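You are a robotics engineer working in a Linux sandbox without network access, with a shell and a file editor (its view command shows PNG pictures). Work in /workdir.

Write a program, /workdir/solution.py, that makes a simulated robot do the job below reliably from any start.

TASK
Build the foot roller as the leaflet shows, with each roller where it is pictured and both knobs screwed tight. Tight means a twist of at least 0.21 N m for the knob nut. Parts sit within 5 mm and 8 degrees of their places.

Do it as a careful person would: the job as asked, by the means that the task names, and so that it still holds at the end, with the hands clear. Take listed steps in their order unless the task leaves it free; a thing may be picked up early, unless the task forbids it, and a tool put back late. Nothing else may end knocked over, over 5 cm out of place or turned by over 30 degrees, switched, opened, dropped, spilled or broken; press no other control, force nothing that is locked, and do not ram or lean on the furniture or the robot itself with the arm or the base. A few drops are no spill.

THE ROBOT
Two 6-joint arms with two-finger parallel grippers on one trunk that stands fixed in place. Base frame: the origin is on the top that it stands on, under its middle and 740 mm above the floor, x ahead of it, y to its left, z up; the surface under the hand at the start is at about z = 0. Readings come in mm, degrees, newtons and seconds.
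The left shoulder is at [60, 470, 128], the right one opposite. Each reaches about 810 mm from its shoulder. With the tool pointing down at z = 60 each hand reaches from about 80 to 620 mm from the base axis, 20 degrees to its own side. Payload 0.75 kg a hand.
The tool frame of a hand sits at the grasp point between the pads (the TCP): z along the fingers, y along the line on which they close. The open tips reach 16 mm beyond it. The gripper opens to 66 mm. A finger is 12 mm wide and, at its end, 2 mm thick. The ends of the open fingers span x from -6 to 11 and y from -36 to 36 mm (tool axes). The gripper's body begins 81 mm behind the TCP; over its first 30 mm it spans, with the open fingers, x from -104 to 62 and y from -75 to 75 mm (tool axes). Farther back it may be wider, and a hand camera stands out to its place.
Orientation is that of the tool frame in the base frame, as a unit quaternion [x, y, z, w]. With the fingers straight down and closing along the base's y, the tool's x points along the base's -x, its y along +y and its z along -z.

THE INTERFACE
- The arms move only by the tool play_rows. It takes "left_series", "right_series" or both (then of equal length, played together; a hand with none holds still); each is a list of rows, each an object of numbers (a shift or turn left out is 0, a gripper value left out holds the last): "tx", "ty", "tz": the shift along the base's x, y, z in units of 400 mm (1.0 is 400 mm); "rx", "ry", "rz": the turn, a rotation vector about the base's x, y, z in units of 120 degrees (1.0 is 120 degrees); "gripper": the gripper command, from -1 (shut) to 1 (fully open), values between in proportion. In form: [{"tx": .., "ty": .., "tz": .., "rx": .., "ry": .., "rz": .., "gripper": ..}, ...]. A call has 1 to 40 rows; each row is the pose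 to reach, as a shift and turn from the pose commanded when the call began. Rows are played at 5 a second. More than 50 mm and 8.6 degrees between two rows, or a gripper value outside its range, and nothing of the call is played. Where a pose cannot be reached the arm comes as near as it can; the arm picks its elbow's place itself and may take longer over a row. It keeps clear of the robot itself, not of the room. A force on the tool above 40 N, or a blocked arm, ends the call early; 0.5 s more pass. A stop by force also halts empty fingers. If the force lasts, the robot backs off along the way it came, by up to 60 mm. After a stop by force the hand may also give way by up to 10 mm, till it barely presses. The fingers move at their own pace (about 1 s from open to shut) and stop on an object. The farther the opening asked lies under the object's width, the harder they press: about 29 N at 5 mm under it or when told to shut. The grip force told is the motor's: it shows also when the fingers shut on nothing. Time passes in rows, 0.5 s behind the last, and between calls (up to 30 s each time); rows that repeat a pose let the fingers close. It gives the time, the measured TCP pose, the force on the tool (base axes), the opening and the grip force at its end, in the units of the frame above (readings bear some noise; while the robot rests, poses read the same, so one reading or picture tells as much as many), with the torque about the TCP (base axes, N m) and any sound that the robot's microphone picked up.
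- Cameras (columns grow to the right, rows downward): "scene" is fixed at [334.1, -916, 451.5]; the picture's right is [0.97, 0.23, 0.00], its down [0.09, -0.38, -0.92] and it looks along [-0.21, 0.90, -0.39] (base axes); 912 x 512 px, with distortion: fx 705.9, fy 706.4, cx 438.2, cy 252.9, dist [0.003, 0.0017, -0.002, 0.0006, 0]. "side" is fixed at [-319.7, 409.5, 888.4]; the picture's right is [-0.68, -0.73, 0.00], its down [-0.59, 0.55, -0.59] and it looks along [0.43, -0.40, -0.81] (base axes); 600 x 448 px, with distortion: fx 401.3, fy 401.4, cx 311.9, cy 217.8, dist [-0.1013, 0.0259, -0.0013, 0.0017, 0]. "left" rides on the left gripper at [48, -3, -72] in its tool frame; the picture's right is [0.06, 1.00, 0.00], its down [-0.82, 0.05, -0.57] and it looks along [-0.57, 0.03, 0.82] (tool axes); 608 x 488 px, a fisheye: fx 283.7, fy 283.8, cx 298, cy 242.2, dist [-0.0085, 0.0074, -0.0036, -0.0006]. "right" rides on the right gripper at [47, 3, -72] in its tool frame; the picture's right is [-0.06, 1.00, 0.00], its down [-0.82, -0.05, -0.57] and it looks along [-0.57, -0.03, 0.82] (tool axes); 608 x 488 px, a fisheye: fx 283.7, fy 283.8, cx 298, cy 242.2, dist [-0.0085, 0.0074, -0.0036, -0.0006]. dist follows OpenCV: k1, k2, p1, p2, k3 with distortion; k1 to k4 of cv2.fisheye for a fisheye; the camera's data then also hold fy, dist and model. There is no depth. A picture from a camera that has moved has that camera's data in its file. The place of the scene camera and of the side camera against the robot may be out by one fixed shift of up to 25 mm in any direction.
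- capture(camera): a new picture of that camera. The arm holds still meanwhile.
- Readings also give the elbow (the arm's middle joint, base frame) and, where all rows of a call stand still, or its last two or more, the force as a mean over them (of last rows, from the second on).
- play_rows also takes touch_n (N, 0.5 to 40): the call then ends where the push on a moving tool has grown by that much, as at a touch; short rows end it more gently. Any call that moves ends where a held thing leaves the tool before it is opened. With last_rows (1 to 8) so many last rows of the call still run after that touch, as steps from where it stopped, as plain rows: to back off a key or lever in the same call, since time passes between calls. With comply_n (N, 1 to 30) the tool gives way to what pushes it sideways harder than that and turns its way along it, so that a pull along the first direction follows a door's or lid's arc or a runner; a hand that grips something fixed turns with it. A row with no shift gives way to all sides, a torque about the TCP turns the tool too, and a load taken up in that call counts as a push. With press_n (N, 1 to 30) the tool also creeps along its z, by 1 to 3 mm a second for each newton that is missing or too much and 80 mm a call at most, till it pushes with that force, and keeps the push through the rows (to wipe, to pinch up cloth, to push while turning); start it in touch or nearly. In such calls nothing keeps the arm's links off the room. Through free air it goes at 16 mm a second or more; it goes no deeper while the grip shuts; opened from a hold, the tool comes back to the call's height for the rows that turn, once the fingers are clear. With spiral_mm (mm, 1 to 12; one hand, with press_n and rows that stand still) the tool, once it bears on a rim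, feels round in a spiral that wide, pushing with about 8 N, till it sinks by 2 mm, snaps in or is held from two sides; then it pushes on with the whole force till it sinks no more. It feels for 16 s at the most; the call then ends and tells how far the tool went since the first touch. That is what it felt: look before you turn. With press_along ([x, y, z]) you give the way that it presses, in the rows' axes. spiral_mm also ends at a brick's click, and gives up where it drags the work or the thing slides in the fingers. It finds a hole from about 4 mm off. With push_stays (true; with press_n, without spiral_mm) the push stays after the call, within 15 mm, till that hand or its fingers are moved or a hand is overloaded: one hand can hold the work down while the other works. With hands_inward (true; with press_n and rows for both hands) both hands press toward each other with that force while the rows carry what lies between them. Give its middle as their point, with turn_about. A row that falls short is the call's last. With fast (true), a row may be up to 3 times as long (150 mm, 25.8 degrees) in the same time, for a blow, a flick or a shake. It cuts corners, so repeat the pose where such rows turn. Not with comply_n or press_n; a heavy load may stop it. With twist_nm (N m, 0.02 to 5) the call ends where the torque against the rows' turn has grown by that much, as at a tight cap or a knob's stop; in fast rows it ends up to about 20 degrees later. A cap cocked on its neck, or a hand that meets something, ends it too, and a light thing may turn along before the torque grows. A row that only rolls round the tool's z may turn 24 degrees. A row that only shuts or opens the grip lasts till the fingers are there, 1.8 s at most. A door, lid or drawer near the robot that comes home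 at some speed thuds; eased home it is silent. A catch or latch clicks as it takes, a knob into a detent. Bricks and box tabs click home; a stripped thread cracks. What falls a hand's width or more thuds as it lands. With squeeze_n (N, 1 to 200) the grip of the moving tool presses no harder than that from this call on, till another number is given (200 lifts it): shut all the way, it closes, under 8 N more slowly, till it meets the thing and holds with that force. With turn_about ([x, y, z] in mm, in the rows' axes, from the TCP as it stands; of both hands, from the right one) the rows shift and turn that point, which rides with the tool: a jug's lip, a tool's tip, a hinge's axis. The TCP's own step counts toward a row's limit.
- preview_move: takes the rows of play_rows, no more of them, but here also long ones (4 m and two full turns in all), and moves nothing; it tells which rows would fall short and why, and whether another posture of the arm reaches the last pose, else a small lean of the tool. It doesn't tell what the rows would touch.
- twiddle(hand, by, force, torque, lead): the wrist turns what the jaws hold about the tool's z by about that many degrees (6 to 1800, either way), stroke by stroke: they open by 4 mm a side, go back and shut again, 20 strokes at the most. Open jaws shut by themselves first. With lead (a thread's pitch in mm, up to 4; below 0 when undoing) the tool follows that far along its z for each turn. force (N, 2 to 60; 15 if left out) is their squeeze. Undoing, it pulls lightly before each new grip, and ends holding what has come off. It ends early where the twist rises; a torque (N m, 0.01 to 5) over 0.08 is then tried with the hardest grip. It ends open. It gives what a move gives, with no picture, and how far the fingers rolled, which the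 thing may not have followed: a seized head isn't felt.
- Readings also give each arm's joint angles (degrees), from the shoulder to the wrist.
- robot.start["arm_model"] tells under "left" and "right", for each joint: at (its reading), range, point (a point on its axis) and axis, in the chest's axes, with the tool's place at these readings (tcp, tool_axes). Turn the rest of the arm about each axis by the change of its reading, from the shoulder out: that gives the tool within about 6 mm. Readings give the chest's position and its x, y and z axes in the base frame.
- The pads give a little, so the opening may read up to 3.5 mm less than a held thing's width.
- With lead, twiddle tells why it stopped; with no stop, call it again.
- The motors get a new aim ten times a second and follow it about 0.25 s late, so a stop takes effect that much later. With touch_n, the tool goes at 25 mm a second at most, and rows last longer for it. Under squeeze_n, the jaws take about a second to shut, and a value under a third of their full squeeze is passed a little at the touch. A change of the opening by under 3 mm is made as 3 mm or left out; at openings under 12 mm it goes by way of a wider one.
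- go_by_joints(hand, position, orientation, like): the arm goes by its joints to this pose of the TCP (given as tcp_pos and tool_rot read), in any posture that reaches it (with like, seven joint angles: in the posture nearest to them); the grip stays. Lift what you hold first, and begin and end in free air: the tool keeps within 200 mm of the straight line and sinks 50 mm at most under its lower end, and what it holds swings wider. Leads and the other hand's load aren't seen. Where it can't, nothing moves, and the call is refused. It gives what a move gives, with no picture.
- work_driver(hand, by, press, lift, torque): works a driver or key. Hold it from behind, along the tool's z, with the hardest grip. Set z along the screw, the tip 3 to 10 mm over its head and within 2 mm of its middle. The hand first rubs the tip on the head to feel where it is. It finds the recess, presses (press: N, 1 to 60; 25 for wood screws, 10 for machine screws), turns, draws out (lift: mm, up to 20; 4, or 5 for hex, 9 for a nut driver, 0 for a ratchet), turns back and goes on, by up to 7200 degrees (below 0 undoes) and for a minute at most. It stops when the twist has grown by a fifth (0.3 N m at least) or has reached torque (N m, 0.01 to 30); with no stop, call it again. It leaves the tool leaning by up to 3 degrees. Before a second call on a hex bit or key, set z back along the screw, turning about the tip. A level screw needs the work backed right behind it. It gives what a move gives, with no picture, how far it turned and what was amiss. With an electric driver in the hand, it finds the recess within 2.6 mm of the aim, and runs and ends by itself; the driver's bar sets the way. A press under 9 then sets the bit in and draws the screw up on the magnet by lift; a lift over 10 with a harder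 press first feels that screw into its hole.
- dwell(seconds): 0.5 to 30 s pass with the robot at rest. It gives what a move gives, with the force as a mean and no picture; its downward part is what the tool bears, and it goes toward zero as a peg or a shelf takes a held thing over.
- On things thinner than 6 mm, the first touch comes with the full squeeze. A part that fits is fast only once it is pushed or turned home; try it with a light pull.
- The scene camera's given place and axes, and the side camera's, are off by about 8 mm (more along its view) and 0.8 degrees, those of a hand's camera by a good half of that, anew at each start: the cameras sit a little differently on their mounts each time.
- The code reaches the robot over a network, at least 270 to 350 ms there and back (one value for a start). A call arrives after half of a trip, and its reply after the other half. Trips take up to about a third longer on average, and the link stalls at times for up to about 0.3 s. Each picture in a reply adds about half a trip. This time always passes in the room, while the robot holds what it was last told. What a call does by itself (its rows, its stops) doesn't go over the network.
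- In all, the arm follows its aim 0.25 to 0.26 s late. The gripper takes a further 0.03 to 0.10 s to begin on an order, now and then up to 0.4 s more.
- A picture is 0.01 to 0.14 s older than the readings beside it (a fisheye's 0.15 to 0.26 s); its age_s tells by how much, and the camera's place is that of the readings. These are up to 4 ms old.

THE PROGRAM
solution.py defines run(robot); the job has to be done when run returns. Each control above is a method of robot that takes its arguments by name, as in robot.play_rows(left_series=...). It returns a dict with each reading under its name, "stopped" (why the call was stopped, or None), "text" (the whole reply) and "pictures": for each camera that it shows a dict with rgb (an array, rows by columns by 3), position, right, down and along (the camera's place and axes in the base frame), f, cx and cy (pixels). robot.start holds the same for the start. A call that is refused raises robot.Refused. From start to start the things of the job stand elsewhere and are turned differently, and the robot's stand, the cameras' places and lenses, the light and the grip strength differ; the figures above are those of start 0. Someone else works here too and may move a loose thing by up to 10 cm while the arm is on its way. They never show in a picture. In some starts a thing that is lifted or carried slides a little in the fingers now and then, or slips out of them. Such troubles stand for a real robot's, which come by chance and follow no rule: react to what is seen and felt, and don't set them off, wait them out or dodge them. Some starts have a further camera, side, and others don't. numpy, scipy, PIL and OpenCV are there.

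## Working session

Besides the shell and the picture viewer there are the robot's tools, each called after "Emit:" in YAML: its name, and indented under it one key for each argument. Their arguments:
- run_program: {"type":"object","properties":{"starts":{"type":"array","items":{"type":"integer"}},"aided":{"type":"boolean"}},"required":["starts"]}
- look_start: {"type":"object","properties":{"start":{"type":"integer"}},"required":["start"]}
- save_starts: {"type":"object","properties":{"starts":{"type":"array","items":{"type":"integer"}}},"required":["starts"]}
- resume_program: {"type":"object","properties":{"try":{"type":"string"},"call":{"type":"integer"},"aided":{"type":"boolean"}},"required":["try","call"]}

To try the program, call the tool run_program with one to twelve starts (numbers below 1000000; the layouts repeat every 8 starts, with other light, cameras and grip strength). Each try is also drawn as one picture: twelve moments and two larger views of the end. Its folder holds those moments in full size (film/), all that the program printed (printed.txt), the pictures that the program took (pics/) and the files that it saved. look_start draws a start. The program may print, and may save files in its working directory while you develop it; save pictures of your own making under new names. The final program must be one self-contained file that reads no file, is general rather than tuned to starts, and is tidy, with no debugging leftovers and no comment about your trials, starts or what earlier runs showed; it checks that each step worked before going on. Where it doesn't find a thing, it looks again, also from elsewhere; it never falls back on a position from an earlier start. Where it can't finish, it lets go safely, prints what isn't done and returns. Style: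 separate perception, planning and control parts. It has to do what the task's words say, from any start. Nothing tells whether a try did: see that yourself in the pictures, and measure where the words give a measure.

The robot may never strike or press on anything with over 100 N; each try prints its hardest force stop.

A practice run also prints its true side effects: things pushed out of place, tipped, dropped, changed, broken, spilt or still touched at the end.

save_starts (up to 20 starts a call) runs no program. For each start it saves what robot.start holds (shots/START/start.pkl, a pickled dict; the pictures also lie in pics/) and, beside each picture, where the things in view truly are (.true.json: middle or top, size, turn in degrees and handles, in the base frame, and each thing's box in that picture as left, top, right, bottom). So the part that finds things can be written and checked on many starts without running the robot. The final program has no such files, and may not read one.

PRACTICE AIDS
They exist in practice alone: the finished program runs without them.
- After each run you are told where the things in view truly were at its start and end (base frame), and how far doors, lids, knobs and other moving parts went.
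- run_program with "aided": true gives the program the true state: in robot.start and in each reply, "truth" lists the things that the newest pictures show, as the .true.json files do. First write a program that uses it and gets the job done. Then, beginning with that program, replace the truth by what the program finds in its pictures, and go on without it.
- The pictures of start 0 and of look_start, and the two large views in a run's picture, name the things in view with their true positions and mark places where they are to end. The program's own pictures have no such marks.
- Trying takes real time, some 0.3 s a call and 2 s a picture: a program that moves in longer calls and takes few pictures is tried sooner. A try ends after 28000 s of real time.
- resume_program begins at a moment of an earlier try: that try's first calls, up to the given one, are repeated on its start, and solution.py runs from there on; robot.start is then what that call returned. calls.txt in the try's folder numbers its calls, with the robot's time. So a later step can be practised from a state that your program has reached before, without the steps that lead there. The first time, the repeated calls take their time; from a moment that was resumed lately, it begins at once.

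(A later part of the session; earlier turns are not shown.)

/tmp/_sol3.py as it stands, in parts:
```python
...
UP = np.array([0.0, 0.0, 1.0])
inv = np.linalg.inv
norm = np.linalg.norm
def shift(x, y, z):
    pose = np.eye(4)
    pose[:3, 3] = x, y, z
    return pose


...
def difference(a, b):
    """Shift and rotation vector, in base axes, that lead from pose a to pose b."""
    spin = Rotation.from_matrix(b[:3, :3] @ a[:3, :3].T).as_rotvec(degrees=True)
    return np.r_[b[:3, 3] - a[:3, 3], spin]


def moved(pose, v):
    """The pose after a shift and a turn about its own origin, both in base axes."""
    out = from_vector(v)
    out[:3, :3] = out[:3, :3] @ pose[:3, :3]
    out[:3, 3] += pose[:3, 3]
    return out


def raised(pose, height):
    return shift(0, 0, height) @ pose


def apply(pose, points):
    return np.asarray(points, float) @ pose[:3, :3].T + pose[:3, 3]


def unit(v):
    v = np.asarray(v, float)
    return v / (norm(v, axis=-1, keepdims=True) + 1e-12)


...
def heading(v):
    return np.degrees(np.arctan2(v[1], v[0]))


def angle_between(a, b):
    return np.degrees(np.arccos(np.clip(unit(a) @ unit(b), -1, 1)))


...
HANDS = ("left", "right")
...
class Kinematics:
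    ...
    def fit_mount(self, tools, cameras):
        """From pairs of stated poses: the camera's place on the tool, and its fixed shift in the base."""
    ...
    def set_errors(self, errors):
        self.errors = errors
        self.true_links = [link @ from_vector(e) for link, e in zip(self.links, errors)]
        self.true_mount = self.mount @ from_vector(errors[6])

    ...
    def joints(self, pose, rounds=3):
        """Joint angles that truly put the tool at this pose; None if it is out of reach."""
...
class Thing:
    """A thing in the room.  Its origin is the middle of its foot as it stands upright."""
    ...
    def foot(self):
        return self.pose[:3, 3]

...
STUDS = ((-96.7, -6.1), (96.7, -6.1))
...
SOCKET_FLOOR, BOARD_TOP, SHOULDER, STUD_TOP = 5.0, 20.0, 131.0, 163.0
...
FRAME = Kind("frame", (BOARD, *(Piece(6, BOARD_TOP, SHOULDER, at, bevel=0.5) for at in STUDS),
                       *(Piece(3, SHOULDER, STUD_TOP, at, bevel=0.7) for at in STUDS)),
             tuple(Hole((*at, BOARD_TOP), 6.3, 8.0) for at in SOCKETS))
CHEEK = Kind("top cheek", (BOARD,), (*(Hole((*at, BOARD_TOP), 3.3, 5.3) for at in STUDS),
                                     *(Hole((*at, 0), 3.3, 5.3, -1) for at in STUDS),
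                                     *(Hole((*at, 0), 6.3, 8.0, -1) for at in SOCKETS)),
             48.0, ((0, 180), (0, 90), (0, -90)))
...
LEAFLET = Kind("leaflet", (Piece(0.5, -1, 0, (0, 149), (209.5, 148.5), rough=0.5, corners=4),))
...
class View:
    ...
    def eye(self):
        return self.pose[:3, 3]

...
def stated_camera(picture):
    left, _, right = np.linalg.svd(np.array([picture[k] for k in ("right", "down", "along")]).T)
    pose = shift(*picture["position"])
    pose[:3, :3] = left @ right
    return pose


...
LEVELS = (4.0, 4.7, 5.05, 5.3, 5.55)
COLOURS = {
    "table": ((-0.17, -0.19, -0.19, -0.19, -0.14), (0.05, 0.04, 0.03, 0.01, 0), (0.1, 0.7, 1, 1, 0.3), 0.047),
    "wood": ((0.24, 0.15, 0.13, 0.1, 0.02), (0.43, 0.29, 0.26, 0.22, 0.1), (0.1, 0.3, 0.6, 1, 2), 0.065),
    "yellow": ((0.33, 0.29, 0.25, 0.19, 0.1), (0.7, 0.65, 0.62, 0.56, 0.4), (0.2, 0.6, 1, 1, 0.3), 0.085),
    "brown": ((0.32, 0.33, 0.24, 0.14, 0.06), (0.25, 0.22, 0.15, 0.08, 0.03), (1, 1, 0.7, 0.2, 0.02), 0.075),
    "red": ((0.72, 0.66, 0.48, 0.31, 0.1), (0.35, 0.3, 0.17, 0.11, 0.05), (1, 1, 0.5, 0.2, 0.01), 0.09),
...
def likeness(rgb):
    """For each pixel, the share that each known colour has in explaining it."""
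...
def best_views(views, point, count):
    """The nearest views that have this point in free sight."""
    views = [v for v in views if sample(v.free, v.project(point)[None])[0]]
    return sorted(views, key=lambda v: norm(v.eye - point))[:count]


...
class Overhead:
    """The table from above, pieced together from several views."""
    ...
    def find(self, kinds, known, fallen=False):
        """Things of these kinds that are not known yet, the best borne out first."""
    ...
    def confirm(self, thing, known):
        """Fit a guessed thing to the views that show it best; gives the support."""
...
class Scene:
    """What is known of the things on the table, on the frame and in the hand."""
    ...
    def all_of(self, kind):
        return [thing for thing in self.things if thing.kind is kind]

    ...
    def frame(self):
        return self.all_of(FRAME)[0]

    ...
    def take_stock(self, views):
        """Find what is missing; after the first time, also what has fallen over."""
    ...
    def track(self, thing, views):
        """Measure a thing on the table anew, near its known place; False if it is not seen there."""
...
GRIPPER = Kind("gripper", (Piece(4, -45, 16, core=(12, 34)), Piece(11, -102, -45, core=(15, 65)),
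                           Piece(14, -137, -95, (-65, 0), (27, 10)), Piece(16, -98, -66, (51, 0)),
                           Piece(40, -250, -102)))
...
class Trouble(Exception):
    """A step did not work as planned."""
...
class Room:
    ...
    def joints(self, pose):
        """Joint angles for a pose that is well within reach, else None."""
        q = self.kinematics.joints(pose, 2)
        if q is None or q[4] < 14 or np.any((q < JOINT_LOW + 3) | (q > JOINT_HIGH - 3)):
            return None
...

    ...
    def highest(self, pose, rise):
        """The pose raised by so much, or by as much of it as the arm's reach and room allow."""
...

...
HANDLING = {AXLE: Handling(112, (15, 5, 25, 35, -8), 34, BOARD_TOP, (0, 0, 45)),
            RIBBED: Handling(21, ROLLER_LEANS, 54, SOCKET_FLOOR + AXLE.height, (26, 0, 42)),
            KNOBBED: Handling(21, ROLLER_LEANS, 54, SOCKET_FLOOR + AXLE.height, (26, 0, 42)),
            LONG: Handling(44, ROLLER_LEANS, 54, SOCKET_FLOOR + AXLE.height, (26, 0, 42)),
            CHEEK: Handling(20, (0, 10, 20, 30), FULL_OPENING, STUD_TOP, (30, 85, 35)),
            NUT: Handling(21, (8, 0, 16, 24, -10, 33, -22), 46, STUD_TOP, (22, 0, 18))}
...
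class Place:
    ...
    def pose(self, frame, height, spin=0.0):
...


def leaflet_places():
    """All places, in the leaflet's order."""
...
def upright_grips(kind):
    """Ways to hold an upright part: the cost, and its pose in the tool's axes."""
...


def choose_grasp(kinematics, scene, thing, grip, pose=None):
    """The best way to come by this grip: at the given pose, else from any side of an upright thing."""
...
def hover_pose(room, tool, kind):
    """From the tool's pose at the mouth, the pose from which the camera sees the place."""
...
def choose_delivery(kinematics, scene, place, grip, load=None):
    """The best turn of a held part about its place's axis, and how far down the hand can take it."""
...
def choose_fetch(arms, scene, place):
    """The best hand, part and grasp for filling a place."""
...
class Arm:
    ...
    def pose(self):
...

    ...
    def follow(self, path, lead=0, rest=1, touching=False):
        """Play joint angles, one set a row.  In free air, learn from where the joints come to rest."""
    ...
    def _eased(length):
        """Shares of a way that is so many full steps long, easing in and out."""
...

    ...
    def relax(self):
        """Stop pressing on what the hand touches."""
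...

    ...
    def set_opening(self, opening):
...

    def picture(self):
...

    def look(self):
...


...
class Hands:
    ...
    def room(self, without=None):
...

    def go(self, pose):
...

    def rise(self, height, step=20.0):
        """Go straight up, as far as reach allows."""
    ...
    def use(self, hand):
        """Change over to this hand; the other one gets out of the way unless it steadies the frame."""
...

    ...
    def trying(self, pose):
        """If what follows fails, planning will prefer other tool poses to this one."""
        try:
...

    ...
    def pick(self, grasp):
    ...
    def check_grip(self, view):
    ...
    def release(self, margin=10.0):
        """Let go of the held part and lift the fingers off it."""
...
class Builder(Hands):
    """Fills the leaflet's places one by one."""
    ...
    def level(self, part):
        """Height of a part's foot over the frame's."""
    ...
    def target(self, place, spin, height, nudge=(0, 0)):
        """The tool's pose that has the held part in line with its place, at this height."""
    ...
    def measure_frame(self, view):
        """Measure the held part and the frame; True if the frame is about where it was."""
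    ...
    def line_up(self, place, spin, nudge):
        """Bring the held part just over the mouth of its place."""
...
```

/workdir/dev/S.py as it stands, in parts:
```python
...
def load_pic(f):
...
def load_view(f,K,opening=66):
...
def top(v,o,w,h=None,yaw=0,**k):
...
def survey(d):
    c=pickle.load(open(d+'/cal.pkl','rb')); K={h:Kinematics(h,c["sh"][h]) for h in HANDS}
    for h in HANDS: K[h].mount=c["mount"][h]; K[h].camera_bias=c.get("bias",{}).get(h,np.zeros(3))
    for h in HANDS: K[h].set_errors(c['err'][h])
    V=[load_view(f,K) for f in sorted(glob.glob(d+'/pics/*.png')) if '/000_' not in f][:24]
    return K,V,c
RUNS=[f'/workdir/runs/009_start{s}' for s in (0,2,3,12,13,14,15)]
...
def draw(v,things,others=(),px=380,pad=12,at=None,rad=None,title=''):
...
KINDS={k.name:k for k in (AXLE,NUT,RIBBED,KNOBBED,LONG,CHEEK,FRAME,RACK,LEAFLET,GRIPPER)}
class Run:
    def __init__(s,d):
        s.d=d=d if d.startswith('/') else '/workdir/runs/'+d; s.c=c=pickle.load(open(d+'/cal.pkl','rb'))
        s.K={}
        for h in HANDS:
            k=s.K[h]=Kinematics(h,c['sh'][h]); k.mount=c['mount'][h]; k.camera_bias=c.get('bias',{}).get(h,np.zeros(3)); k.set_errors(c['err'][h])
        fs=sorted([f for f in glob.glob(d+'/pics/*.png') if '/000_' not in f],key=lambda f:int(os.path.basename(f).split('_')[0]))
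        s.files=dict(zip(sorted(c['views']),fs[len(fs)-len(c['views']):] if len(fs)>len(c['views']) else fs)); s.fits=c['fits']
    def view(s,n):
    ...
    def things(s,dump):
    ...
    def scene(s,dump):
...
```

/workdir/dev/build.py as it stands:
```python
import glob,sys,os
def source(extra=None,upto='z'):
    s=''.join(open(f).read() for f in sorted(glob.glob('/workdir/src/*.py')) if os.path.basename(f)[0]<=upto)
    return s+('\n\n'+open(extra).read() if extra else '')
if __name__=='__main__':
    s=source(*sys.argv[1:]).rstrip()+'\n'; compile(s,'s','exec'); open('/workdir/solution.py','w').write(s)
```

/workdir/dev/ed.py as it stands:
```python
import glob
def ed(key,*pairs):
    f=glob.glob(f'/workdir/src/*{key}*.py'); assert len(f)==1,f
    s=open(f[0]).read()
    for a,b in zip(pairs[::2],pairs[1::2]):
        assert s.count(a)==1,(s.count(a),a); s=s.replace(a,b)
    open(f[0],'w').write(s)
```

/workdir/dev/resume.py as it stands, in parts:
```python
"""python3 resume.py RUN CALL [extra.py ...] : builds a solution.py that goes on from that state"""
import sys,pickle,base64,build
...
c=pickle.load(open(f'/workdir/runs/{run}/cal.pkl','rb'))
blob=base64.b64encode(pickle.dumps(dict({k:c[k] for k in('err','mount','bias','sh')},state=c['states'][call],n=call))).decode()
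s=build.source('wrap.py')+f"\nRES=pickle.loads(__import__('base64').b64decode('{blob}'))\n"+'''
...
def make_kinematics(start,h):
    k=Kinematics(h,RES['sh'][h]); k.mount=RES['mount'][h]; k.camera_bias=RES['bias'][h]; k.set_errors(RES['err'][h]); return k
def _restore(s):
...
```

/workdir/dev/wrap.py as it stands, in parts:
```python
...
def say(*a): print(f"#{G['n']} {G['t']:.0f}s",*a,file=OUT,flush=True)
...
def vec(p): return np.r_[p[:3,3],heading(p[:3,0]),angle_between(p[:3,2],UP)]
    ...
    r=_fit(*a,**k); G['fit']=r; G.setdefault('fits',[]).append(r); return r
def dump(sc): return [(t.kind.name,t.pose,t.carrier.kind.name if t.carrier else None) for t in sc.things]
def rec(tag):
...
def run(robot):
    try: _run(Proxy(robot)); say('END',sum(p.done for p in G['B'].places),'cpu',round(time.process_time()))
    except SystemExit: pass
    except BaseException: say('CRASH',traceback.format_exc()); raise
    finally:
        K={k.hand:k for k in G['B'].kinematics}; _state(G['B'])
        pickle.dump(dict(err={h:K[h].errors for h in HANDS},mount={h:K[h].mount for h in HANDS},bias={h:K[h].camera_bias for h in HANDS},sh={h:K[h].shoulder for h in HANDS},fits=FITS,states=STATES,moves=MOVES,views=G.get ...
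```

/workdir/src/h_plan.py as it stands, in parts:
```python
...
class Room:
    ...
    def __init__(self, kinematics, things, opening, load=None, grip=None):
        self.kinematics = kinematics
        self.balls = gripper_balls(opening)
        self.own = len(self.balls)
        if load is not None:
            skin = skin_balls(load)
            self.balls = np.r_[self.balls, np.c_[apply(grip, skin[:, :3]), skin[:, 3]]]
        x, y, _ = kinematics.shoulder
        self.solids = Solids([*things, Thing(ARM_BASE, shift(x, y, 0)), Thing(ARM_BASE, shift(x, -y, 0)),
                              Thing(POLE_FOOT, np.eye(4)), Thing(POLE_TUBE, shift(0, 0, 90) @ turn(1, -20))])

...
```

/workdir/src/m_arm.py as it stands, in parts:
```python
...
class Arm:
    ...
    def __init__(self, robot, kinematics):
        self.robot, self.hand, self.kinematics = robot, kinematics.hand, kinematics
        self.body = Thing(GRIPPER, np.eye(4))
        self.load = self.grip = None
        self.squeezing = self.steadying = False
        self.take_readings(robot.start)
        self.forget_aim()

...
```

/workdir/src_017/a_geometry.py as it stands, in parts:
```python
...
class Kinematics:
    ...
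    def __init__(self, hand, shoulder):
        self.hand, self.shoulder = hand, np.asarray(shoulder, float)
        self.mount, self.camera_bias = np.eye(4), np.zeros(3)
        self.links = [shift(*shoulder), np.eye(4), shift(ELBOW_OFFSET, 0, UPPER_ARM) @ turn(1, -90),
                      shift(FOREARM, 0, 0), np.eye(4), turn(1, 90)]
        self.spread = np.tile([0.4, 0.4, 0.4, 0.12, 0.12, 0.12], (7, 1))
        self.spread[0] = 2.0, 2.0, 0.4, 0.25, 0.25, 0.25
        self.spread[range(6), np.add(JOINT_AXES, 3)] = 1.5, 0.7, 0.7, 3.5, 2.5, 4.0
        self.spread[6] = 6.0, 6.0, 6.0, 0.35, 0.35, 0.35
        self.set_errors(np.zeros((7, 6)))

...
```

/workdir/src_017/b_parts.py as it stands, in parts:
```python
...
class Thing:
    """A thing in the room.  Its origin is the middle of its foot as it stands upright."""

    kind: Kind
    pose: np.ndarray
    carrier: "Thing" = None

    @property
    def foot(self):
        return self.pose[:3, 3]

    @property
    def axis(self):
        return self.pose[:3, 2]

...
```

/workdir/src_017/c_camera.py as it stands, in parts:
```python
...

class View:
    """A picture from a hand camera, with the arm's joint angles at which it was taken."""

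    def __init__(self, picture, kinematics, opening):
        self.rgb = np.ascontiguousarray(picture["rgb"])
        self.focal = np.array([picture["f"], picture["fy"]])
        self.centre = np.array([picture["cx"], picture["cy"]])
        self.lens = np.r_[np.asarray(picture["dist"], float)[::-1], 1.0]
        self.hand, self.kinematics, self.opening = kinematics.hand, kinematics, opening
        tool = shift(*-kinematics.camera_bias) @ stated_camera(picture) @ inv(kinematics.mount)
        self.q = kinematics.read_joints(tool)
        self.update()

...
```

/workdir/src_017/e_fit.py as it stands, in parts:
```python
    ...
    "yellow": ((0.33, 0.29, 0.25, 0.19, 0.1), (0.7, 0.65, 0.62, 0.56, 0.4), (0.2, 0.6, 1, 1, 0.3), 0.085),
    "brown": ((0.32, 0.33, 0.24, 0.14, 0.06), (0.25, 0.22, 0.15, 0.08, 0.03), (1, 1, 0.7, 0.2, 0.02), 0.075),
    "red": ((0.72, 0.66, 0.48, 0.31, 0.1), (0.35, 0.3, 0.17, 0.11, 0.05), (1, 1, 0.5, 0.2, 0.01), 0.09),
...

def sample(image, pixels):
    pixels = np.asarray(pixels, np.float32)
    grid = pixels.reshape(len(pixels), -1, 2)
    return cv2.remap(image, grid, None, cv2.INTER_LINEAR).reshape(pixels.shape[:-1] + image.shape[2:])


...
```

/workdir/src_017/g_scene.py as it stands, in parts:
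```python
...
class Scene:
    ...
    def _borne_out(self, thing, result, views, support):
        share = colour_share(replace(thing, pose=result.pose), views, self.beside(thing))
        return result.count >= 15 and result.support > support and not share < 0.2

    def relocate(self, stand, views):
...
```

```bash
cd /workdir; rm -rf src_018; cp -r src src_018; cd dev; python3 - <<'E'
from ed import ed
ed('a_geo','''        self.mount, self.camera_bias = np.eye(4), np.zeros(3)
''','''        self.mount, self.camera_bias, self.camera_cast = np.eye(4), np.zeros(3), np.zeros(3)
''')
ed('c_cam','''        self.rgb = np.ascontiguousarray(picture["rgb"])
''','''        self.rgb = without_cast(picture["rgb"], kinematics.camera_cast)
''','''class View:
''','''def without_cast(rgb, cast):
    """The picture with a colour cast taken out; what is burnt out stays white."""
    values = np.arange(256.0)[:, None]
    table = values * np.exp(-cast * np.minimum((255 - values) / 50, 1))
    return table.round().astype(np.uint8)[np.asarray(rgb, np.uint8), range(3)]


class View:
''')
ed('e_fit','''def sample(image, pixels):
''','''def colour_cast(pictures):
    """A camera's excess of log(red), log(green) and log(blue), judged by the table top."""
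    pixels = np.concatenate([np.reshape(picture["rgb"][::8, ::8], (-1, 3)) for picture in pictures])
    table = pixels[np.argsort(-likeness(pixels)["table"])[:len(pixels) // 5]]
    red, green, blue = np.log(table + 8.0).T
    reddish, yellowish = (np.interp(green, LEVELS, curve) for curve in COLOURS["table"][:2])
    return np.clip([np.median(red - green - reddish), 0, np.median(blue - green + yellowish)], -0.15, 0.15)


def sample(image, pixels):
''')
ed('g_scene','''        return result.count >= 15 and result.support > support and not share < 0.2
''','''        return result.count >= 15 and result.support > support and (result.evidence > 20 or not share < 0.2)
''')
s=open('S.py').read()
s=s.replace("""        s.files=dict(""","""        for h in HANDS:
            if 'cast' in c: s.K[h].camera_cast=c['cast'][h]
            elif not os.environ.get('NOCAST'): s.K[h].camera_cast=colour_cast([load_pic(f) for f in fs[:24] if h in f])
        s.files=dict(""")
s=s.replace("""    V=[load_view(f,K) for f in sorted(glob.glob(d+'/pics/*.png')) if '/000_' not in f][:24]
""","""    fs=[f for f in sorted(glob.glob(d+'/pics/*.png')) if '/000_' not in f][:24]
    for h in HANDS: K[h].camera_cast=colour_cast([load_pic(f) for f in fs if h in f])
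    V=[load_view(f,K) for f in fs]
""")
open('S.py','w').write(s)
s=open('wrap.py').read().replace("sh={h:K[h].shoulder","cast={h:K[h].camera_cast for h in HANDS},sh={h:K[h].shoulder"); open('wrap.py','w').write(s)
s=open('resume.py').read().replace("state=c['states'][call],n=call","cast=c.get('cast'),state=c['states'][call],n=call").replace("k.set_errors(RES['err'][h]);","k.set_errors(RES['err'][h]); k.camera_cast=RES['cast'][h] if RES['cast'] else np.zeros(3);"); open('resume.py','w').write(s)
E
python3 cast.py; python3 cast2.py | sed 's/  */ /g' | cut -c1-150; python3 - <<'E'
import pickle,numpy as np
R=pickle.load(open('/tmp/cast.pkl','rb')); t=np.array([r[5] for r in R]); print(np.nanpercentile(t,[1,50,99],axis=0).round(3))
E
```

```text
0.35 103 l tab [-0.17 0.02 5.26] [0.01 0. ] fing [0.06 0.06 4.13] [0.04 0.02] nut [0.05 0. 4.29] [0.02 0.01]
0.43 102 l tab [-0.17 0.02 5.25] [0.01 0. ] fing [0.06 0.04 4.03] [0.04 0.03] nut [ 0.04 -0.01 4.31] [0.02 0.01]
0.45 t21 r tab [-0.17 0.01 5.25] [0.01 0. ] fing [0.03 0.05 3.98] [0.05 0.03] nut [ 0.02 -0.01 4.69] [0.01 0. ]
0.55 101 r tab [-0.17 0.01 5.27] [0.01 0.01] fing [0.04 0.07 4.03] [0.05 0.03] nut [0.03 0. 4.61] [0.02 0.01]
0.60 t21 l tab [-0.18 0.02 5.25] [0.01 0.01] fing [0.04 0.05 3.93] [0.04 0.02] nut [0.02 0. 4.14] [0.01 0.01]
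0.89 105 l tab [-0.17 0.03 5.04] [0.01 0. ] fing [0.06 0.05 3.85] [0.05 0.03] nut [ 0.02 -0. 4.24] [0. 0.01]
0.90 102 r tab [-0.18 0.02 4.97] [0. 0.] fing [0.08 0.05 3.84] [0.05 0.03] nut [ 0.04 -0.02 4.32] [0.01 0.01]
axle 688 raw [0.069, 0.064] tab [0.069, 0.062] fing [0.067, 0.063] share [0.23 0.48 0.72] sup [0.55 0.59 0.63] lev [4.59 5.02 5.36]
knob nut 444 raw [0.013, 0.01] tab [0.013, 0.009] fing [0.011, 0.009] share [0.35 0.57 0.73] sup [0.3 0.3 0.48] lev [3.64 4.15 4.89]
knobbed roller 578 raw [0.031, 0.034] tab [0.026, 0.028] fing [0.03, 0.031] share [0.67 0.74 0.83] sup [0.49 0.56 0.64] lev [3.78 4.22 4.96]
long roller 280 raw [0.042, 0.044] tab [0.034, 0.039] fing [0.042, 0.043] share [0.7 0.82 0.88] sup [0.54 0.59 0.66] lev [3.81 4.34 5.07]
rack 122 raw [0.021, 0.084] tab [0.02, 0.069] fing [0.021, 0.084] share [0.4 0.48 0.5 ] sup [0.64 0.64 0.66] lev [4.98 5.23 5.45]
ribbed roller 568 raw [0.014, 0.024] tab [0.014, 0.022] fing [0.014, 0.023] share [0.33 0.46 0.56] sup [0.42 0.44 0.49] lev [4.59 5.14 5.57]
top cheek 189 raw [0.025, 0.023] tab [0.024, 0.022] fing [0.025, 0.023] share [0.18 0.47 0.65] sup [0.42 0.47 0.52] lev [4.88 5.31 5.56]
[[-1.990e-01  5.000e-03  4.804e+00]
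 [-1.770e-01  2.400e-02  5.124e+00]
 [-1.520e-01  3.700e-02  5.381e+00]]
```

```bash
cd /workdir/dev; python3 - <<'E'
import pickle,numpy as np
R=pickle.load(open('/tmp/cast.pkl','rb'))
for k in sorted({r[2] for r in R})[1:]:
    x=np.array([r[4] for r in R if r[2]==k])
    print(k,*[(l,*np.median(x[abs(x[:,2]-l)<.15,:2],0).round(2).tolist()) for l in (4,4.35,4.7,5.05,5.3,5.55) if (abs(x[:,2]-l)<.15).sum()>4])
E
python3 - <<'E'
from ed import ed
ed('e_fit','"grey": ((-0.03, -0.01, 0, 0, 0)','"grey": ((0.02, 0.02, 0.01, 0, 0)')
E
cat > evalall.py <<'E'
from S import *
from collections import defaultdict
D=defaultdict(list)
for r in sorted(glob.glob('/workdir/runs/01[78]*'))[int(sys.argv[1])::2]:
    K,V,_=survey(r); sc=Scene(); sc.take_stock(V); R=Run(r); T0=R.things(R.fits[4]['scene'])
    worst=max(min(norm(t.foot-o.foot)+(50*(t.pose[:3,0]@o.pose[:3,0]<0) if t.kind in(FRAME,CHEEK) else 0) for o in T0 if o.kind is t.kind) for t in sc.things)
    if sc.missing or worst>3: print(r[-3:],'missing',[k.name for k in sc.missing],worst)
    for f in R.fits:
        if f['tag']=='relocate' or len(f['views'])!=1 or f['support']>0.56 or (r.endswith('105') and f['n']>490): continue
        v=R.view(f['views'][0][0]); sc=R.scene(f['scene'])
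        t=next((o for o in sc.things if o.kind.name==f['kind'] and np.allclose(o.pose,f['before'])),Thing(KINDS[f['kind']],f['before']))
        got=[]; _f0=fit
        def fit(*a,**k): got.append(_f0(*a,**k)); return got[-1]
        ok=getattr(sc,f['tag'])(t,v if f['tag']=='track_held' else [v]); fit=_f0
        g=next((x for x in got if np.allclose(x.pose,t.pose)),max(got,key=lambda x:x.support))
        if ok!=f['ok']: print(r[-3:],f['n'],f['tag'],f['kind'],f['ok'],'->',ok,round(f['support'],2),round(g.support,2))
        if ok: D[f['tag'],f['kind']].append((f['support'],g.support))
for k,v in sorted(D.items()): print(*k,len(v),np.min(v,0),np.mean(v,0))
E
(python3 evalall.py 0 >/tmp/e0 2>&1 & python3 evalall.py 1 >/tmp/e1 2>&1; wait); cat /tmp/e0 /tmp/e1
```

```text
knob nut (4, 0.04, 0.0) (4.35, 0.03, -0.01) (4.7, 0.02, -0.01)
knobbed roller (4, 0.37, 0.25) (4.35, 0.38, 0.26) (4.7, 0.36, 0.24) (5.05, 0.3, 0.16)
long roller (4, 0.72, 0.31) (4.35, 0.73, 0.32) (4.7, 0.69, 0.31) (5.05, 0.5, 0.17)
rack (5.05, 0.26, 0.6) (5.3, 0.21, 0.51) (5.55, 0.13, 0.37)
ribbed roller (4.7, 0.15, 0.22) (5.05, 0.13, 0.22) (5.3, 0.11, 0.2) (5.55, 0.05, 0.14)
top cheek (5.05, 0.18, 0.27) (5.3, 0.15, 0.25) (5.55, 0.08, 0.19)
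Traceback (most recent call last):
  File "/workdir/dev/evalall.py", line 15, in <module>
    g=next((x for x in got if np.allclose(x.pose,t.pose)),max(got,key=lambda x:x.support))
                                                          ~~~^^^^^^^^^^^^^^^^^^^^^^^^^^^^
ValueError: max() iterable argument is empty
Traceback (most recent call last):
  File "/workdir/dev/evalall.py", line 15, in <module>
    g=next((x for x in got if np.allclose(x.pose,t.pose)),max(got,key=lambda x:x.support))
                                                          ~~~^^^^^^^^^^^^^^^^^^^^^^^^^^^^
ValueError: max() iterable argument is empty
```

```bash
cd /workdir/dev; python3 - <<'E'
from ed import ed
ed('e_fit','"brown": ((0.32, 0.33, 0.24, 0.14, 0.06)','"brown": ((0.35, 0.35, 0.26, 0.15, 0.06)')
s=open('evalall.py').read()
s=s.replace("from S import *","from S import *\nimport S\ngot=[]\nS.fit=lambda *a,**k:(got.append(fit(*a,**k)),got[-1])[1]").replace("        got=[]; _f0=fit\n        def fit(*a,**k): got.append(_f0(*a,**k)); return got[-1]\n","        got.clear()\n").replace("; fit=_f0","")
open('evalall.py','w').write(s)
E
(python3 evalall.py 0 >/tmp/e0 2>&1 & python3 evalall.py 1 >/tmp/e1 2>&1; wait); cat /tmp/e0 /tmp/e1
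```

```text
108 missing [] 107.65475950451385
108 658 track_held knob nut False -> True 0.3 0.61
108 664 track_held knob nut False -> True 0.3 0.66
108 666 track_held knob nut False -> True 0.3 0.54
108 670 track_seated knob nut False -> True 0.3 0.71
108 672 track_seated knob nut False -> True 0.3 0.63
108 688 track frame False -> True 0.42 0.53
108 796 track_seated knob nut False -> True 0.3 0.71
108 827 track frame False -> True 0.42 0.53
track frame 26 [0.42 0.48] [0.51 0.58]
track knob nut 2 [0.54 0.7 ] [0.55 0.74]
track knobbed roller 1 [0.51 0.59] [0.51 0.59]
track top cheek 4 [0.51 0.7 ] [0.52 0.72]
track_held knob nut 22 [0.3  0.52] [0.48 0.63]
track_held knobbed roller 2 [0.55 0.58] [0.55 0.59]
track_held long roller 1 [0.55 0.59] [0.55 0.59]
track_held ribbed roller 1 [0.56 0.57] [0.56 0.57]
track_held top cheek 10 [0.46 0.67] [0.5  0.71]
track_seated axle 1 [0.55 0.55] [0.55 0.55]
track_seated knob nut 16 [0.3  0.46] [0.42 0.7 ]
track_seated knobbed roller 3 [0.49 0.67] [0.51 0.68]
track_seated ribbed roller 29 [0.42 0.43] [0.5 0.5]
track_seated top cheek 1 [0.54 0.76] [0.54 0.76]
101 missing [] 92.48840126423109
101 638 track_held knob nut False -> True 0.42 0.48
101 646 track_held knob nut False -> True 0.4 0.47
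track frame 22 [0.47 0.5 ] [0.53 0.54]
track knob nut 4 [0.51 0.5 ] [0.53 0.54]
track_held knob nut 15 [0.4  0.47] [0.51 0.59]
track_held long roller 1 [0.54 0.56] [0.54 0.56]
track_held ribbed roller 5 [0.55 0.58] [0.55 0.59]
track_seated axle 1 [0.56 0.57] [0.56 0.57]
track_seated knob nut 7 [0.48 0.61] [0.52 0.67]
track_seated ribbed roller 31 [0.42 0.43] [0.49 0.49]
```

```bash
cd /workdir/dev; python3 - <<'E'
from ed import ed
ed('p_job','''                    arm.kinematics.fit_mount(tools, [stated_camera(picture) for picture in pictures])
''','''                    arm.kinematics.fit_mount(tools, [stated_camera(picture) for picture in pictures])
                    arm.kinematics.camera_cast = colour_cast(pictures)
''')
ed('m_arm','''    def move(self, goal, step=25.0, **options):
        """Go along a straight line, by at most one step a row."""
        start = self.pose
        way = difference(start, goal)
        shares = self._eased(max(norm(way[:3]) / step, norm(way[3:]) / 5.0))
        path = [self.kinematics.joints(moved(start, way * share)) for share in shares]
        if any(q is None for q in path):
            raise Trouble("the way is out of reach")
        self.follow(path, **options)
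''','''    def _trace(self, ways, **options):
        """Follow these shifts and turns from the present pose, one a row."""
        path = [self.kinematics.joints(moved(self.pose, way)) for way in ways]
        if any(q is None for q in path):
            raise Trouble("the way is out of reach")
        self.follow(path, **options)

    def move(self, goal, step=25.0, **options):
        """Go along a straight line, by at most one step a row."""
        way = difference(self.pose, goal)
        self._trace(way * self._eased(max(norm(way[:3]) / step, norm(way[3:]) / 5.0))[:, None], **options)

    def wiggle(self, goal, width):
        """Sink slowly to the goal while circling and twisting, so that chamfers slide into each other."""
        shares = np.linspace(0, 1, 37)[1:, None]
        angles = 9 * np.pi * shares
        sway = np.c_[np.cos(angles), np.sin(angles), np.zeros((len(shares), 3)), 0.45 * np.sin(0.6 * angles)]
        sway *= width * np.minimum(6 * np.minimum(shares, 1 - shares), 1)
        self._trace(difference(self.pose, goal) * shares + sway, touching=True)
''')
E
cat > x_cheek.py <<'E'
def truth(name):
    x=[x for x in G['truth'] or [] if x['name'].endswith(name)]
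    return np.r_[x[0]['centre'],x[0]['yaw'],x[0]['tilt']] if x else np.full(5,np.nan)
def build(s):
    s.survey(); place=next(p for p in s.places if p.kind is CHEEK); sc=s.scene
    g=choose_fetch(s.kinematics,sc,place); s.use(g.hand); arm=s.arm; arm.set_opening(66)
    d=choose_delivery(arm.kinematics,sc,place,g.grip); across=unit(d.pose[:3,1]*(1,1,0)); V=[]; p0=sc.frame.pose
    for side,up in ((-60,45),(0,70),(60,45)):
        try: s.go(s.room().highest(shift(*side*across)@raised(d.pose,25),up-25))
        except Trouble: continue
        V.append(arm.look()); sc.move(sc.frame,p0); sc.track(sc.frame,V[-1:]); say('X view',side,G['fit'].count,difference(p0,sc.frame.pose)[[0,1,5]],truth('frame'))
    sc.move(sc.frame,p0); sc.track(sc.frame,V); say('X all',difference(p0,sc.frame.pose)[[0,1,5]],vec(sc.frame.pose))
    s.pick(g); s.go(hover_pose(s.room(),d.pose,CHEEK)); mouth=STUD_TOP; t0=None
    for off in [(0,0,0),(2,0,0),(-2,0,0),(0,2,0),(0,-2,0),(0,0,1.2),(0,0,-1.2),(3.5,0,0),(-3.5,0,0),(0,3.5,0),(0,2,1.2),(0,0,-2.2)]:
        for width in (2.0,0):
            if not width and max(abs(np.multiply(off,(1,1,1.7))).sum(),0)>3: continue
            nudge=(sc.frame.pose[:3,:3]@(*off[:2],0))[:2]
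            s.line_up(place,off[2],nudge); a,b=truth('cheek'),truth('frame')
            if width:
                arm.move(s.target(place,off[2],mouth+2,nudge),3,lead=1,touching=True)
                arm.wiggle(s.target(place,off[2],mouth-9,nudge),width)
            l1,f1=s.level(arm.load),arm.force[2]
            arm.move(s.target(place,off[2],mouth-13,nudge),3,lead=1,touching=True); f2=arm.force[2]
            s.check_grip(arm.look()); l2,tilt,c=s.level(arm.load),angle_between(arm.load.axis,UP),truth('cheek')
            arm.relax(); s.rise(mouth+25-s.level(arm.load),6)
            say('X',off,width,f'wig {l1:.1f} F{f1:.0f} push {l2:.1f} F{f2:.0f} tilt {tilt:.1f} true z{c[2]-10:.0f} t{c[4]:.0f} lift F{arm.force[2]:.1f}','frame',b[[0,1,3]])
            if arm.force[2]<-7.5: raise SystemExit
            s.go(hover_pose(s.room(),s.target(place,0,mouth),CHEEK)); s.check_grip(arm.look()); b=truth('frame')
            if np.isfinite(b[0]):
                if t0 is None: t0,p0=b,sc.frame.pose
                sc.move(sc.frame,moved(p0,np.r_[(b-t0)[:2],0,0,0,(b-t0)[3]]))
    raise SystemExit
Builder.build=build
E
python3 resume.py 018_start105 463 x_cheek.py
```

```text
(no output)
```

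Emit:
resume_program:
  try: "018_start105"
  call: 463
  aided: true

```text
start 105: the program ran to its end; ended at 1529 s after 257 calls; force stops 0; side effects: fr cheek is still touched; picture: runs/019_start105/film.png
truly, at the start (base frame, mm): roller frame middle [189.0, 16.0, 82.0], turned -87.0 degrees; axle middle [238.0, 339.0, 73.0], turned -98.0 degrees; axle middle [232.0, 294.0, 73.0], turned -98.0 degrees; axle middle [226.0, 248.0, 73.0], turned -98.0 degrees; ribbed roller middle [78.0, 128.0, 14.0], turned -73.0 degrees; knobbed roller middle [-2.0, -149.0, 14.0], turned -118.0 degrees; knobbed roller middle [35.0, -233.0, 14.0], turned -58.0 degrees; ribbed roller middle [-8.0, 230.0, 14.0], turned -88.0 degrees; ribbed roller middle [262.0, 82.0, 14.0], turned -77.0 degrees; knobbed roller middle [94.0, -118.0, 14.0], turned -103.0 degrees; knobbed roller middle [145.0, -241.0, 14.0], turned -78.0 degrees; ribbed roller middle [75.0, 195.0, 14.0], turned -129.0 degrees; long roller middle [140.0, 319.0, 27.0], turned -57.0 degrees; long roller middle [169.0, -348.0, 27.0], turned -63.0 degrees; top cheek middle [273.0, -295.0, 10.0], turned -109.0 degrees; knob nut middle [113.0, -35.0, 13.0], turned -118.0 degrees
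truly, at the end (base frame, mm): roller frame middle [187.0, 14.0, 82.0], turned -89.0 degrees; axle middle [196.0, 14.0, 73.0], turned -134.0 degrees; axle middle [195.0, 66.0, 73.0], turned -133.0 degrees; axle middle [197.0, -38.0, 73.0], turned -88.0 degrees; ribbed roller middle [195.0, 66.0, 34.0], turned -86.0 degrees; knobbed roller middle [194.0, 66.0, 115.0], turned -146.0 degrees; knobbed roller middle [195.0, 65.0, 61.0], turned -74.0 degrees; ribbed roller middle [197.0, -37.0, 61.0], turned -86.0 degrees; ribbed roller middle [196.0, -38.0, 115.0], turned -29.0 degrees; knobbed roller middle [197.0, -37.0, 34.0], turned -99.0 degrees; knobbed roller middle [197.0, -38.0, 88.0], turned -59.0 degrees; ribbed roller middle [195.0, 65.0, 88.0], turned -116.0 degrees; long roller middle [196.0, 14.0, 47.0], turned -75.0 degrees; long roller middle [196.0, 14.0, 101.0], turned -31.0 degrees; top cheek middle [101.0, 38.0, 207.0], turned -87.0 degrees; knob nut middle [224.0, -201.0, 13.0], turned -75.0 degrees
```

```bash
cd /workdir; grep " X \|CRASH\|TROUBLE" runs/019_start105/out.txt | sed 's/  */ /g' | cut -d' ' -f1,4- | cut -c1-140
```

```text
#468 view -60 261 [-0.1 0.3 0.6] [189.0 16.0 82.0 -87.0 0.0]
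#470 view 0 188 [0.0 0.1 0.7] [189.0 16.0 82.0 -87.0 0.0]
#472 view 60 335 [0.2 0.4 0.6] [189.0 16.0 82.0 -87.0 0.0]
#472 all [0.0 0.1 0.6] [192.5 19.0 -0.3 -86.5 0.0]
#497 (0, 0, 0) 2.0 wig 156.3 F-1 push 151.2 F1 tilt 0.8 true z150 t1 lift F-4.0 frame [189.0 16.0 -87.0]
#507 (0, 0, 0) 0 wig 169.6 F-0 push 152.2 F0 tilt 0.3 true z151 t0 lift F-2.3 frame [190.0 18.0 -86.0]
#524 (2, 0, 0) 2.0 wig 155.0 F-1 push 149.3 F1 tilt 2.4 true z148 t2 lift F-3.6 frame [190.0 18.0 -86.0]
#536 (2, 0, 0) 0 wig 169.7 F-1 push 153.9 F1 tilt 3.4 true z153 t3 lift F-2.8 frame [190.0 17.0 -86.0]
#549 (-2, 0, 0) 2.0 wig 156.1 F-1 push 148.5 F-0 tilt 2.5 true z147 t2 lift F-4.3 frame [189.0 15.0 -86.0]
#562 (-2, 0, 0) 0 wig 171.4 F-1 push 150.3 F-0 tilt 0.7 true z149 t1 lift F-2.3 frame [189.0 15.0 -86.0]
#574 (0, 2, 0) 2.0 wig 153.2 F-2 push 150.3 F1 tilt 0.2 true z149 t0 lift F-2.8 frame [188.0 18.0 -86.0]
#583 (0, 2, 0) 0 wig 170.9 F0 push 149.5 F1 tilt 0.5 true z148 t0 lift F-3.1 frame [189.0 18.0 -86.0]
#595 (0, -2, 0) 2.0 wig 153.6 F-1 push 150.2 F-1 tilt 1.5 true z149 t2 lift F-4.3 frame [189.0 18.0 -87.0]
#610 (0, -2, 0) 0 wig 170.9 F-2 push 152.3 F0 tilt 1.9 true z152 t2 lift F-3.5 frame [188.0 18.0 -87.0]
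#621 (0, 0, 1.2) 2.0 wig 154.7 F-1 push 149.2 F-1 tilt 1.4 true z148 t1 lift F-3.1 frame [188.0 19.0 -87.0]
#630 (0, 0, 1.2) 0 wig 171.1 F0 push 151.2 F0 tilt 0.2 true z150 t0 lift F-3.9 frame [187.0 17.0 -86.0]
#645 (0, 0, -1.2) 2.0 wig 153.5 F-2 push 149.6 F-0 tilt 0.6 true z149 t1 lift F-3.4 frame [186.0 17.0 -85.0]
#654 (0, 0, -1.2) 0 wig 170.1 F1 push 153.5 F4 tilt 5.0 true z152 t5 lift F-3.9 frame [186.0 18.0 -86.0]
#667 (3.5, 0, 0) 2.0 wig 161.3 F-1 push 153.8 F1 tilt 0.6 true z153 t1 lift F-2.3 frame [185.0 18.0 -87.0]
#679 (-3.5, 0, 0) 2.0 wig 156.0 F-0 push 151.3 F1 tilt 1.4 true z151 t1 lift F-3.5 frame [185.0 14.0 -87.0]
#696 (0, 3.5, 0) 2.0 wig 153.6 F-2 push 150.2 F-0 tilt 1.2 true z149 t1 lift F-3.3 frame [185.0 16.0 -87.0]
#707 (0, 2, 1.2) 2.0 wig 155.8 F-2 push 151.0 F-0 tilt 1.5 true z150 t1 lift F-4.5 frame [186.0 16.0 -87.0]
#718 (0, 0, -2.2) 2.0 wig 156.0 F0 push 149.3 F0 tilt 3.5 true z148 t4 lift F-2.8 frame [187.0 15.0 -86.0]
```

```bash
cd /workdir/dev; python3 - <<'E'
from ed import ed
ed('m_arm','def wiggle(self, goal, width):','def wiggle(self, goal, width=2.0):')
ed('i_choose','STUD_TOP, (30, 85, 35))','STUD_TOP, (30, 100, 35))')
ed('p_job','''MOST_STROKES = 30
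''','''MOST_STROKES = 30
FRAME_WEIGHT = 7.5  # N as read; no single part pulls the hand down as much
''',
'''        return seen and norm(difference(before, frame.pose)) < 10
''','''        change = difference(before, frame.pose)
        if self.arm.load and self.arm.load.kind is CHEEK and norm(change) < 5:
            self.scene.move(frame, moved(before, change / 4))  # the cheek hides most of the frame
        return seen and norm(change) < 10

    def study(self, place, grasp):
        """Measure the frame with the hand that is to bring a part, while its camera has a free view."""
        self.use(grasp.hand)
        self.arm.set_opening(grasp.opening)
        pose = choose_delivery(self.arm.kinematics, self.scene, place, grasp.grip).pose
        with self.trying(pose):
            self.go(hover_pose(self.room(), pose, place.kind))
            if not self.measure_frame(self.arm.look()):
                raise Trouble("the frame is not where it was")
''',
'''            if grasp.cost < np.inf:
                self.pick(grasp)
                return
''','''            if grasp.cost < np.inf:
                if place.kind is CHEEK:
                    self.study(place, grasp)
                self.pick(grasp)
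                return
''',
'''    def insert(self, place):
''','''    def enter(self, place, spin, depth, nudge):
        """Lower the held part so far past the mouth; True if it went in."""
        arm, mouth = self.arm, HANDLING[place.kind].mouth
        if place.kind is CHEEK:
            arm.move(self.target(place, spin, mouth + 2, nudge), 3, lead=1, touching=True)
            arm.wiggle(self.target(place, spin, mouth - 9, nudge))
        arm.move(self.target(place, spin, mouth - depth, nudge), 3, lead=1, touching=True)
        if place.kind is not CHEEK:
            return self.level(arm.load) < mouth - 0.45 * depth
        # Pushed on with only one stud in its hole, the cheek would wedge.
        self.check_grip(arm.look())
        holes = apply(inv(self.scene.frame.pose) @ arm.load.pose, [(*at, 0) for at in STUDS])
        return holes[:, 2].max() < mouth - 3

    def back_out(self, place):
        """Lift the held part off its place; if the frame comes along, set it down again."""
        arm = self.arm
        arm.relax()
        low = arm.pose
        self.rise(HANDLING[place.kind].mouth + 25 - self.level(arm.load), 6)
        if arm.force[2] < -FRAME_WEIGHT:
            arm.move(low, 3, touching=True)
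            self.scene.things.remove(arm.load)
            self.release()
            raise Trouble(f"the {place.name} is wedged")

    def insert(self, place):
''',
'''            arm.move(self.target(place, delivery.spin, mouth - depth, nudge), 3, lead=1, touching=True)
            if self.level(arm.load) < mouth - 0.45 * depth:
''','''            if self.enter(place, delivery.spin, depth, nudge):
''',
'''                self.check_grip(arm.look())
                if self.level(arm.load) < mouth - 0.5 * depth''','''                self.check_grip(arm.look())
                if place.kind is CHEEK and self.level(arm.load) > delivery.height + 4:
                    arm.wiggle(self.target(place, delivery.spin, delivery.height - 2, nudge))
                if self.level(arm.load) < mouth - 0.5 * depth''',
'''            arm.relax()
            self.rise(mouth + 25 - self.level(arm.load), 6)
''','''            self.back_out(place)
''')
E
python3 - <<'E'
from S import *
import S
for d in ('018_start108','018_start101'):
    K,V,_=survey('/workdir/runs/'+d); sc=Scene(); sc.take_stock(V); R=Run(d); T0=R.things(R.fits[3]['scene'])
    print(max(min(norm(t.foot-o.foot) for o in T0 if o.kind is t.kind) for t in sc.things))
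R=Run('018_start105'); st=R.c['states'][463]; sc=R.scene(st['things']); P=[p for p in leaflet_places() if p.kind is CHEEK][0]
for fr in (48,0):
  S.FOREARM_RADIUS=fr
  for h in HANDS:
    print(fr,h,*[f"{c:.1f}+{choose_grasp(R.K[h],sc,sc.all_of(CHEEK)[0],g).cost:.1f}+{choose_delivery(R.K[h],sc,P,g).cost:.1f}" for c,g in upright_grips(CHEEK)])
print([(t.kind.name,t.foot.round()) for t in sc.things if not t.carrier])
E
```

```text
107.65475950451385Traceback (most recent call last):
  File "<stdin>", line 5, in <module>
  File "<stdin>", line 5, in <genexpr>
ValueError: min() iterable argument is empty
```

```bash
cd /workdir/dev; python3 - <<'E'
from S import *
import S
for d in ('018_start108','018_start101'):
    K,V,_=survey('/workdir/runs/'+d); sc=Scene(); sc.take_stock(V); R=Run(d); T0=R.things(next(s['things'] for n,s in sorted(R.c['states'].items()) if len(s['things'])>19))
    for t in sc.things:
        if min(norm(t.foot-o.foot) for o in T0 if o.kind is t.kind)>3: print(d,t.kind.name,vec(t.pose),[vec(o.pose) for o in T0 if o.kind is t.kind])
R=Run('018_start105'); st=R.c['states'][463]; sc=R.scene(st['things']); P=[p for p in leaflet_places() if p.kind is CHEEK][0]
for fr in (48,0):
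  S.FOREARM_RADIUS=fr
  for h in HANDS:
    print(fr,h,*[f"{c:.1f}+{choose_grasp(R.K[h],sc,sc.all_of(CHEEK)[0],g).cost:.1f}+{choose_delivery(R.K[h],sc,P,g).cost:.1f}" for c,g in upright_grips(CHEEK)])
print([(t.kind.name,t.foot.round()) for t in sc.things if not t.carrier])
E
grep -h STOCK ../runs/018_start101/out.txt | cut -c1-100
```

```text
018_start108 leaflet [ 361.94 -118.23    6.68  -82.26   60.  ] [array([348.09, -11.47,   5.94, -82.38,  60.  ])]
48 left 0.0+inf+2.3 0.7+inf+1.7 2.8+inf+1.9 6.2+inf+1.7 0.0+inf+4.0 0.7+inf+6.2 2.8+inf+inf 6.2+inf+inf
48 right 0.0+7.2+inf 0.7+2.1+inf 2.8+2.2+inf 6.2+2.2+inf 0.0+5.4+4.2 0.7+inf+2.4 2.8+inf+1.9 6.2+1.6+1.7
0 left 0.0+inf+2.3 0.7+inf+1.7 2.8+inf+1.9 6.2+inf+1.7 0.0+inf+4.0 0.7+inf+6.2 2.8+inf+inf 6.2+inf+inf
0 right 0.0+1.9+inf 0.7+2.1+inf 2.8+2.2+inf 6.2+2.2+inf 0.0+0.1+4.2 0.7+inf+2.4 2.8+inf+1.9 6.2+1.6+1.7
[('leaflet', array([346.,  60.,   7.])), ('frame', array([192.,  19.,  -0.])), ('top cheek', array([ 276., -291.,    2.])), ('knob nut', array([ 26., 150.,   0.])), ('knob nut', array([ 226., -198.,    0.])), ('rack', array([234., 296.,  -3.])), ('gripper', array([ 314., -425.,  278.]))]
#56 146s   STOCK 18 missing ['knob nut']
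#108 298s   STOCK 19 missing []
```

```bash
cd /workdir/dev; python3 - <<'E'
from ed import ed
ed('b_parts','''    carrier: "Thing" = None
''','''    carrier: object = None  # the stand, gripper or arm that it rides on
''')
ed('m_arm','Thing(GRIPPER, np.eye(4))','Thing(GRIPPER, np.eye(4), kinematics)')
ed('h_plan','''        x, y, _ = kinematics.shoulder
        self.solids''','''        x, y, _ = kinematics.shoulder
        things = [thing for thing in things if thing.carrier is not kinematics]
        self.solids''')
s=open('wrap.py').read().replace("t.carrier.kind.name if t.carrier else None","t.carrier.kind.name if isinstance(t.carrier,Thing) else None"); open('wrap.py','w').write(s)
E
cat > evalleaf.py <<'E'
from S import *
out=[]; ims=[]
for r in sorted(glob.glob('/workdir/runs/01[78]*')):
    K,V,c=survey(r); O=Overhead(V); L=O.find({LEAFLET:1},[]); fr=next(p for n,s in sorted(c['states'].items()) for k,p,_ in s['things'] if k=='frame')
    tr=open(r+'/printed.txt').read()
    out.append((round(heading(fr[:3,0])),round(fr[1,3]),r[-3:],vec(L[0].pose)[[0,1,3]].round() if L else None, round(O.confirm(replace(L[0]),[]),2) if L else 0))
    if r[-3:] in sys.argv[1:] and L: ims+=[draw(v,L,L,px=320,at=v.eye+v.pose[:3,2]*100,rad=280) for v in best_views(V,L[0].core,7)[::2]]
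for o in sorted(out,key=lambda o:o[:2]): print(*o)
if ims: cv2.imwrite('/tmp/a.png',np.hstack(ims[:4])[...,::-1])
E
python3 evalleaf.py 108 | paste - -
```

```text
-110 10 t19 [ 357. -116.  -83.] 0.82	-110 10 107 [ 357. -116.  -83.] 0.86
-97 -23 t16 [314. -54. -88.] 0.85	-97 -23 104 [315. -54. -88.] 0.88
-92 4 t23 [392. -26. -95.] 0.88	-92 4 111 [391. -26. -95.] 0.87
-92 5 103 [391. -26. -95.] 0.83	-91 69 102 [342. 159. -95.] 0.8
-91 70 t22 [342. 160. -95.] 0.75	-90 70 110 [342. 160. -95.] 0.79
-87 19 t17 [345.  60. -81.] 0.88	-87 19 105 [346.  60. -81.] 0.84
-86 22 t20 [ 363. -118.  -82.] 0.84	-86 22 100 [ 362. -119.  -82.] 0.79
-86 23 108 [ 362. -118.  -82.] 0.84	96 -17 t18 [-66.  79.  89.] 0.82
97 -17 106 [-66.  79.  89.] 0.82	100 -8 109 [-117.  103.   92.] 0.8
100 -7 t21 [-116.  103.   92.] 0.79	101 -7 101 [-116.  105.   92.] 0.81
```

View /tmp/a.png

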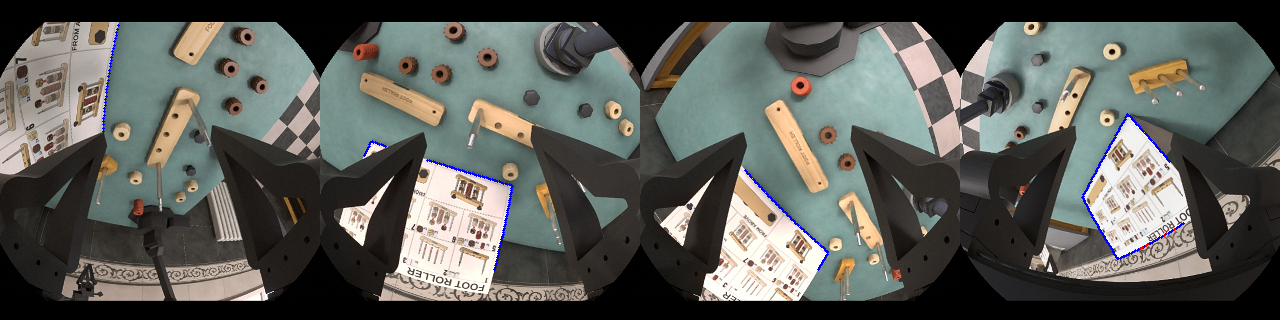

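```bash
cd /workdir/dev; (python3 evalplan.py 017_start16 017_start17 017_start18 017_start19 > /tmp/p1.txt 2>&1 &  python3 evalplan.py 017_start20 017_start21 017_start22 017_start23 > /tmp/p2.txt 2>&1; wait); cut -d[ -f1 /tmp/p1.txt /tmp/p2.txt | paste - -; python3 build.py wrap.py
```

```text
017_start16 missing 	l1 l0 l0 l3 r6 r2 r2 l3 l0 l10 r1 r1 l2 r3 l0 
017_start17 missing 	l0 l0 l0 l2 l1 r3 r3 l2 l0 r2 r0 r3 l2 r3 l6 
017_start18 missing 	r0 r0 r1 r2 r2 l3 l3 r2 r1 l1 l0 l2 r1 l4 r1 
017_start19 missing 	l0 l0 l0 l3 l2 r2 r2 l2 l1 r18 r0 r2 l1 r3 l1 
017_start20 missing 	l0 l0 l0 l2 l4 r3 l2 l2 l0 r7 r0 r3 l1 r3 l0 
017_start21 missing 	r0 r0 r1 r2 r2 l2 l2 r2 r1 l1 l0 l2 r1 l4 r1 
017_start22 missing 	l0 l0 l0 l3 l1 l3 l2 l1 l0 r3 r1 l5 l9 r7 l0 
017_start23 missing 	l0 l0 l1 l3 l2 r3 l2 l2 l0 r6 r0 r2 l3 r3 l0 
```

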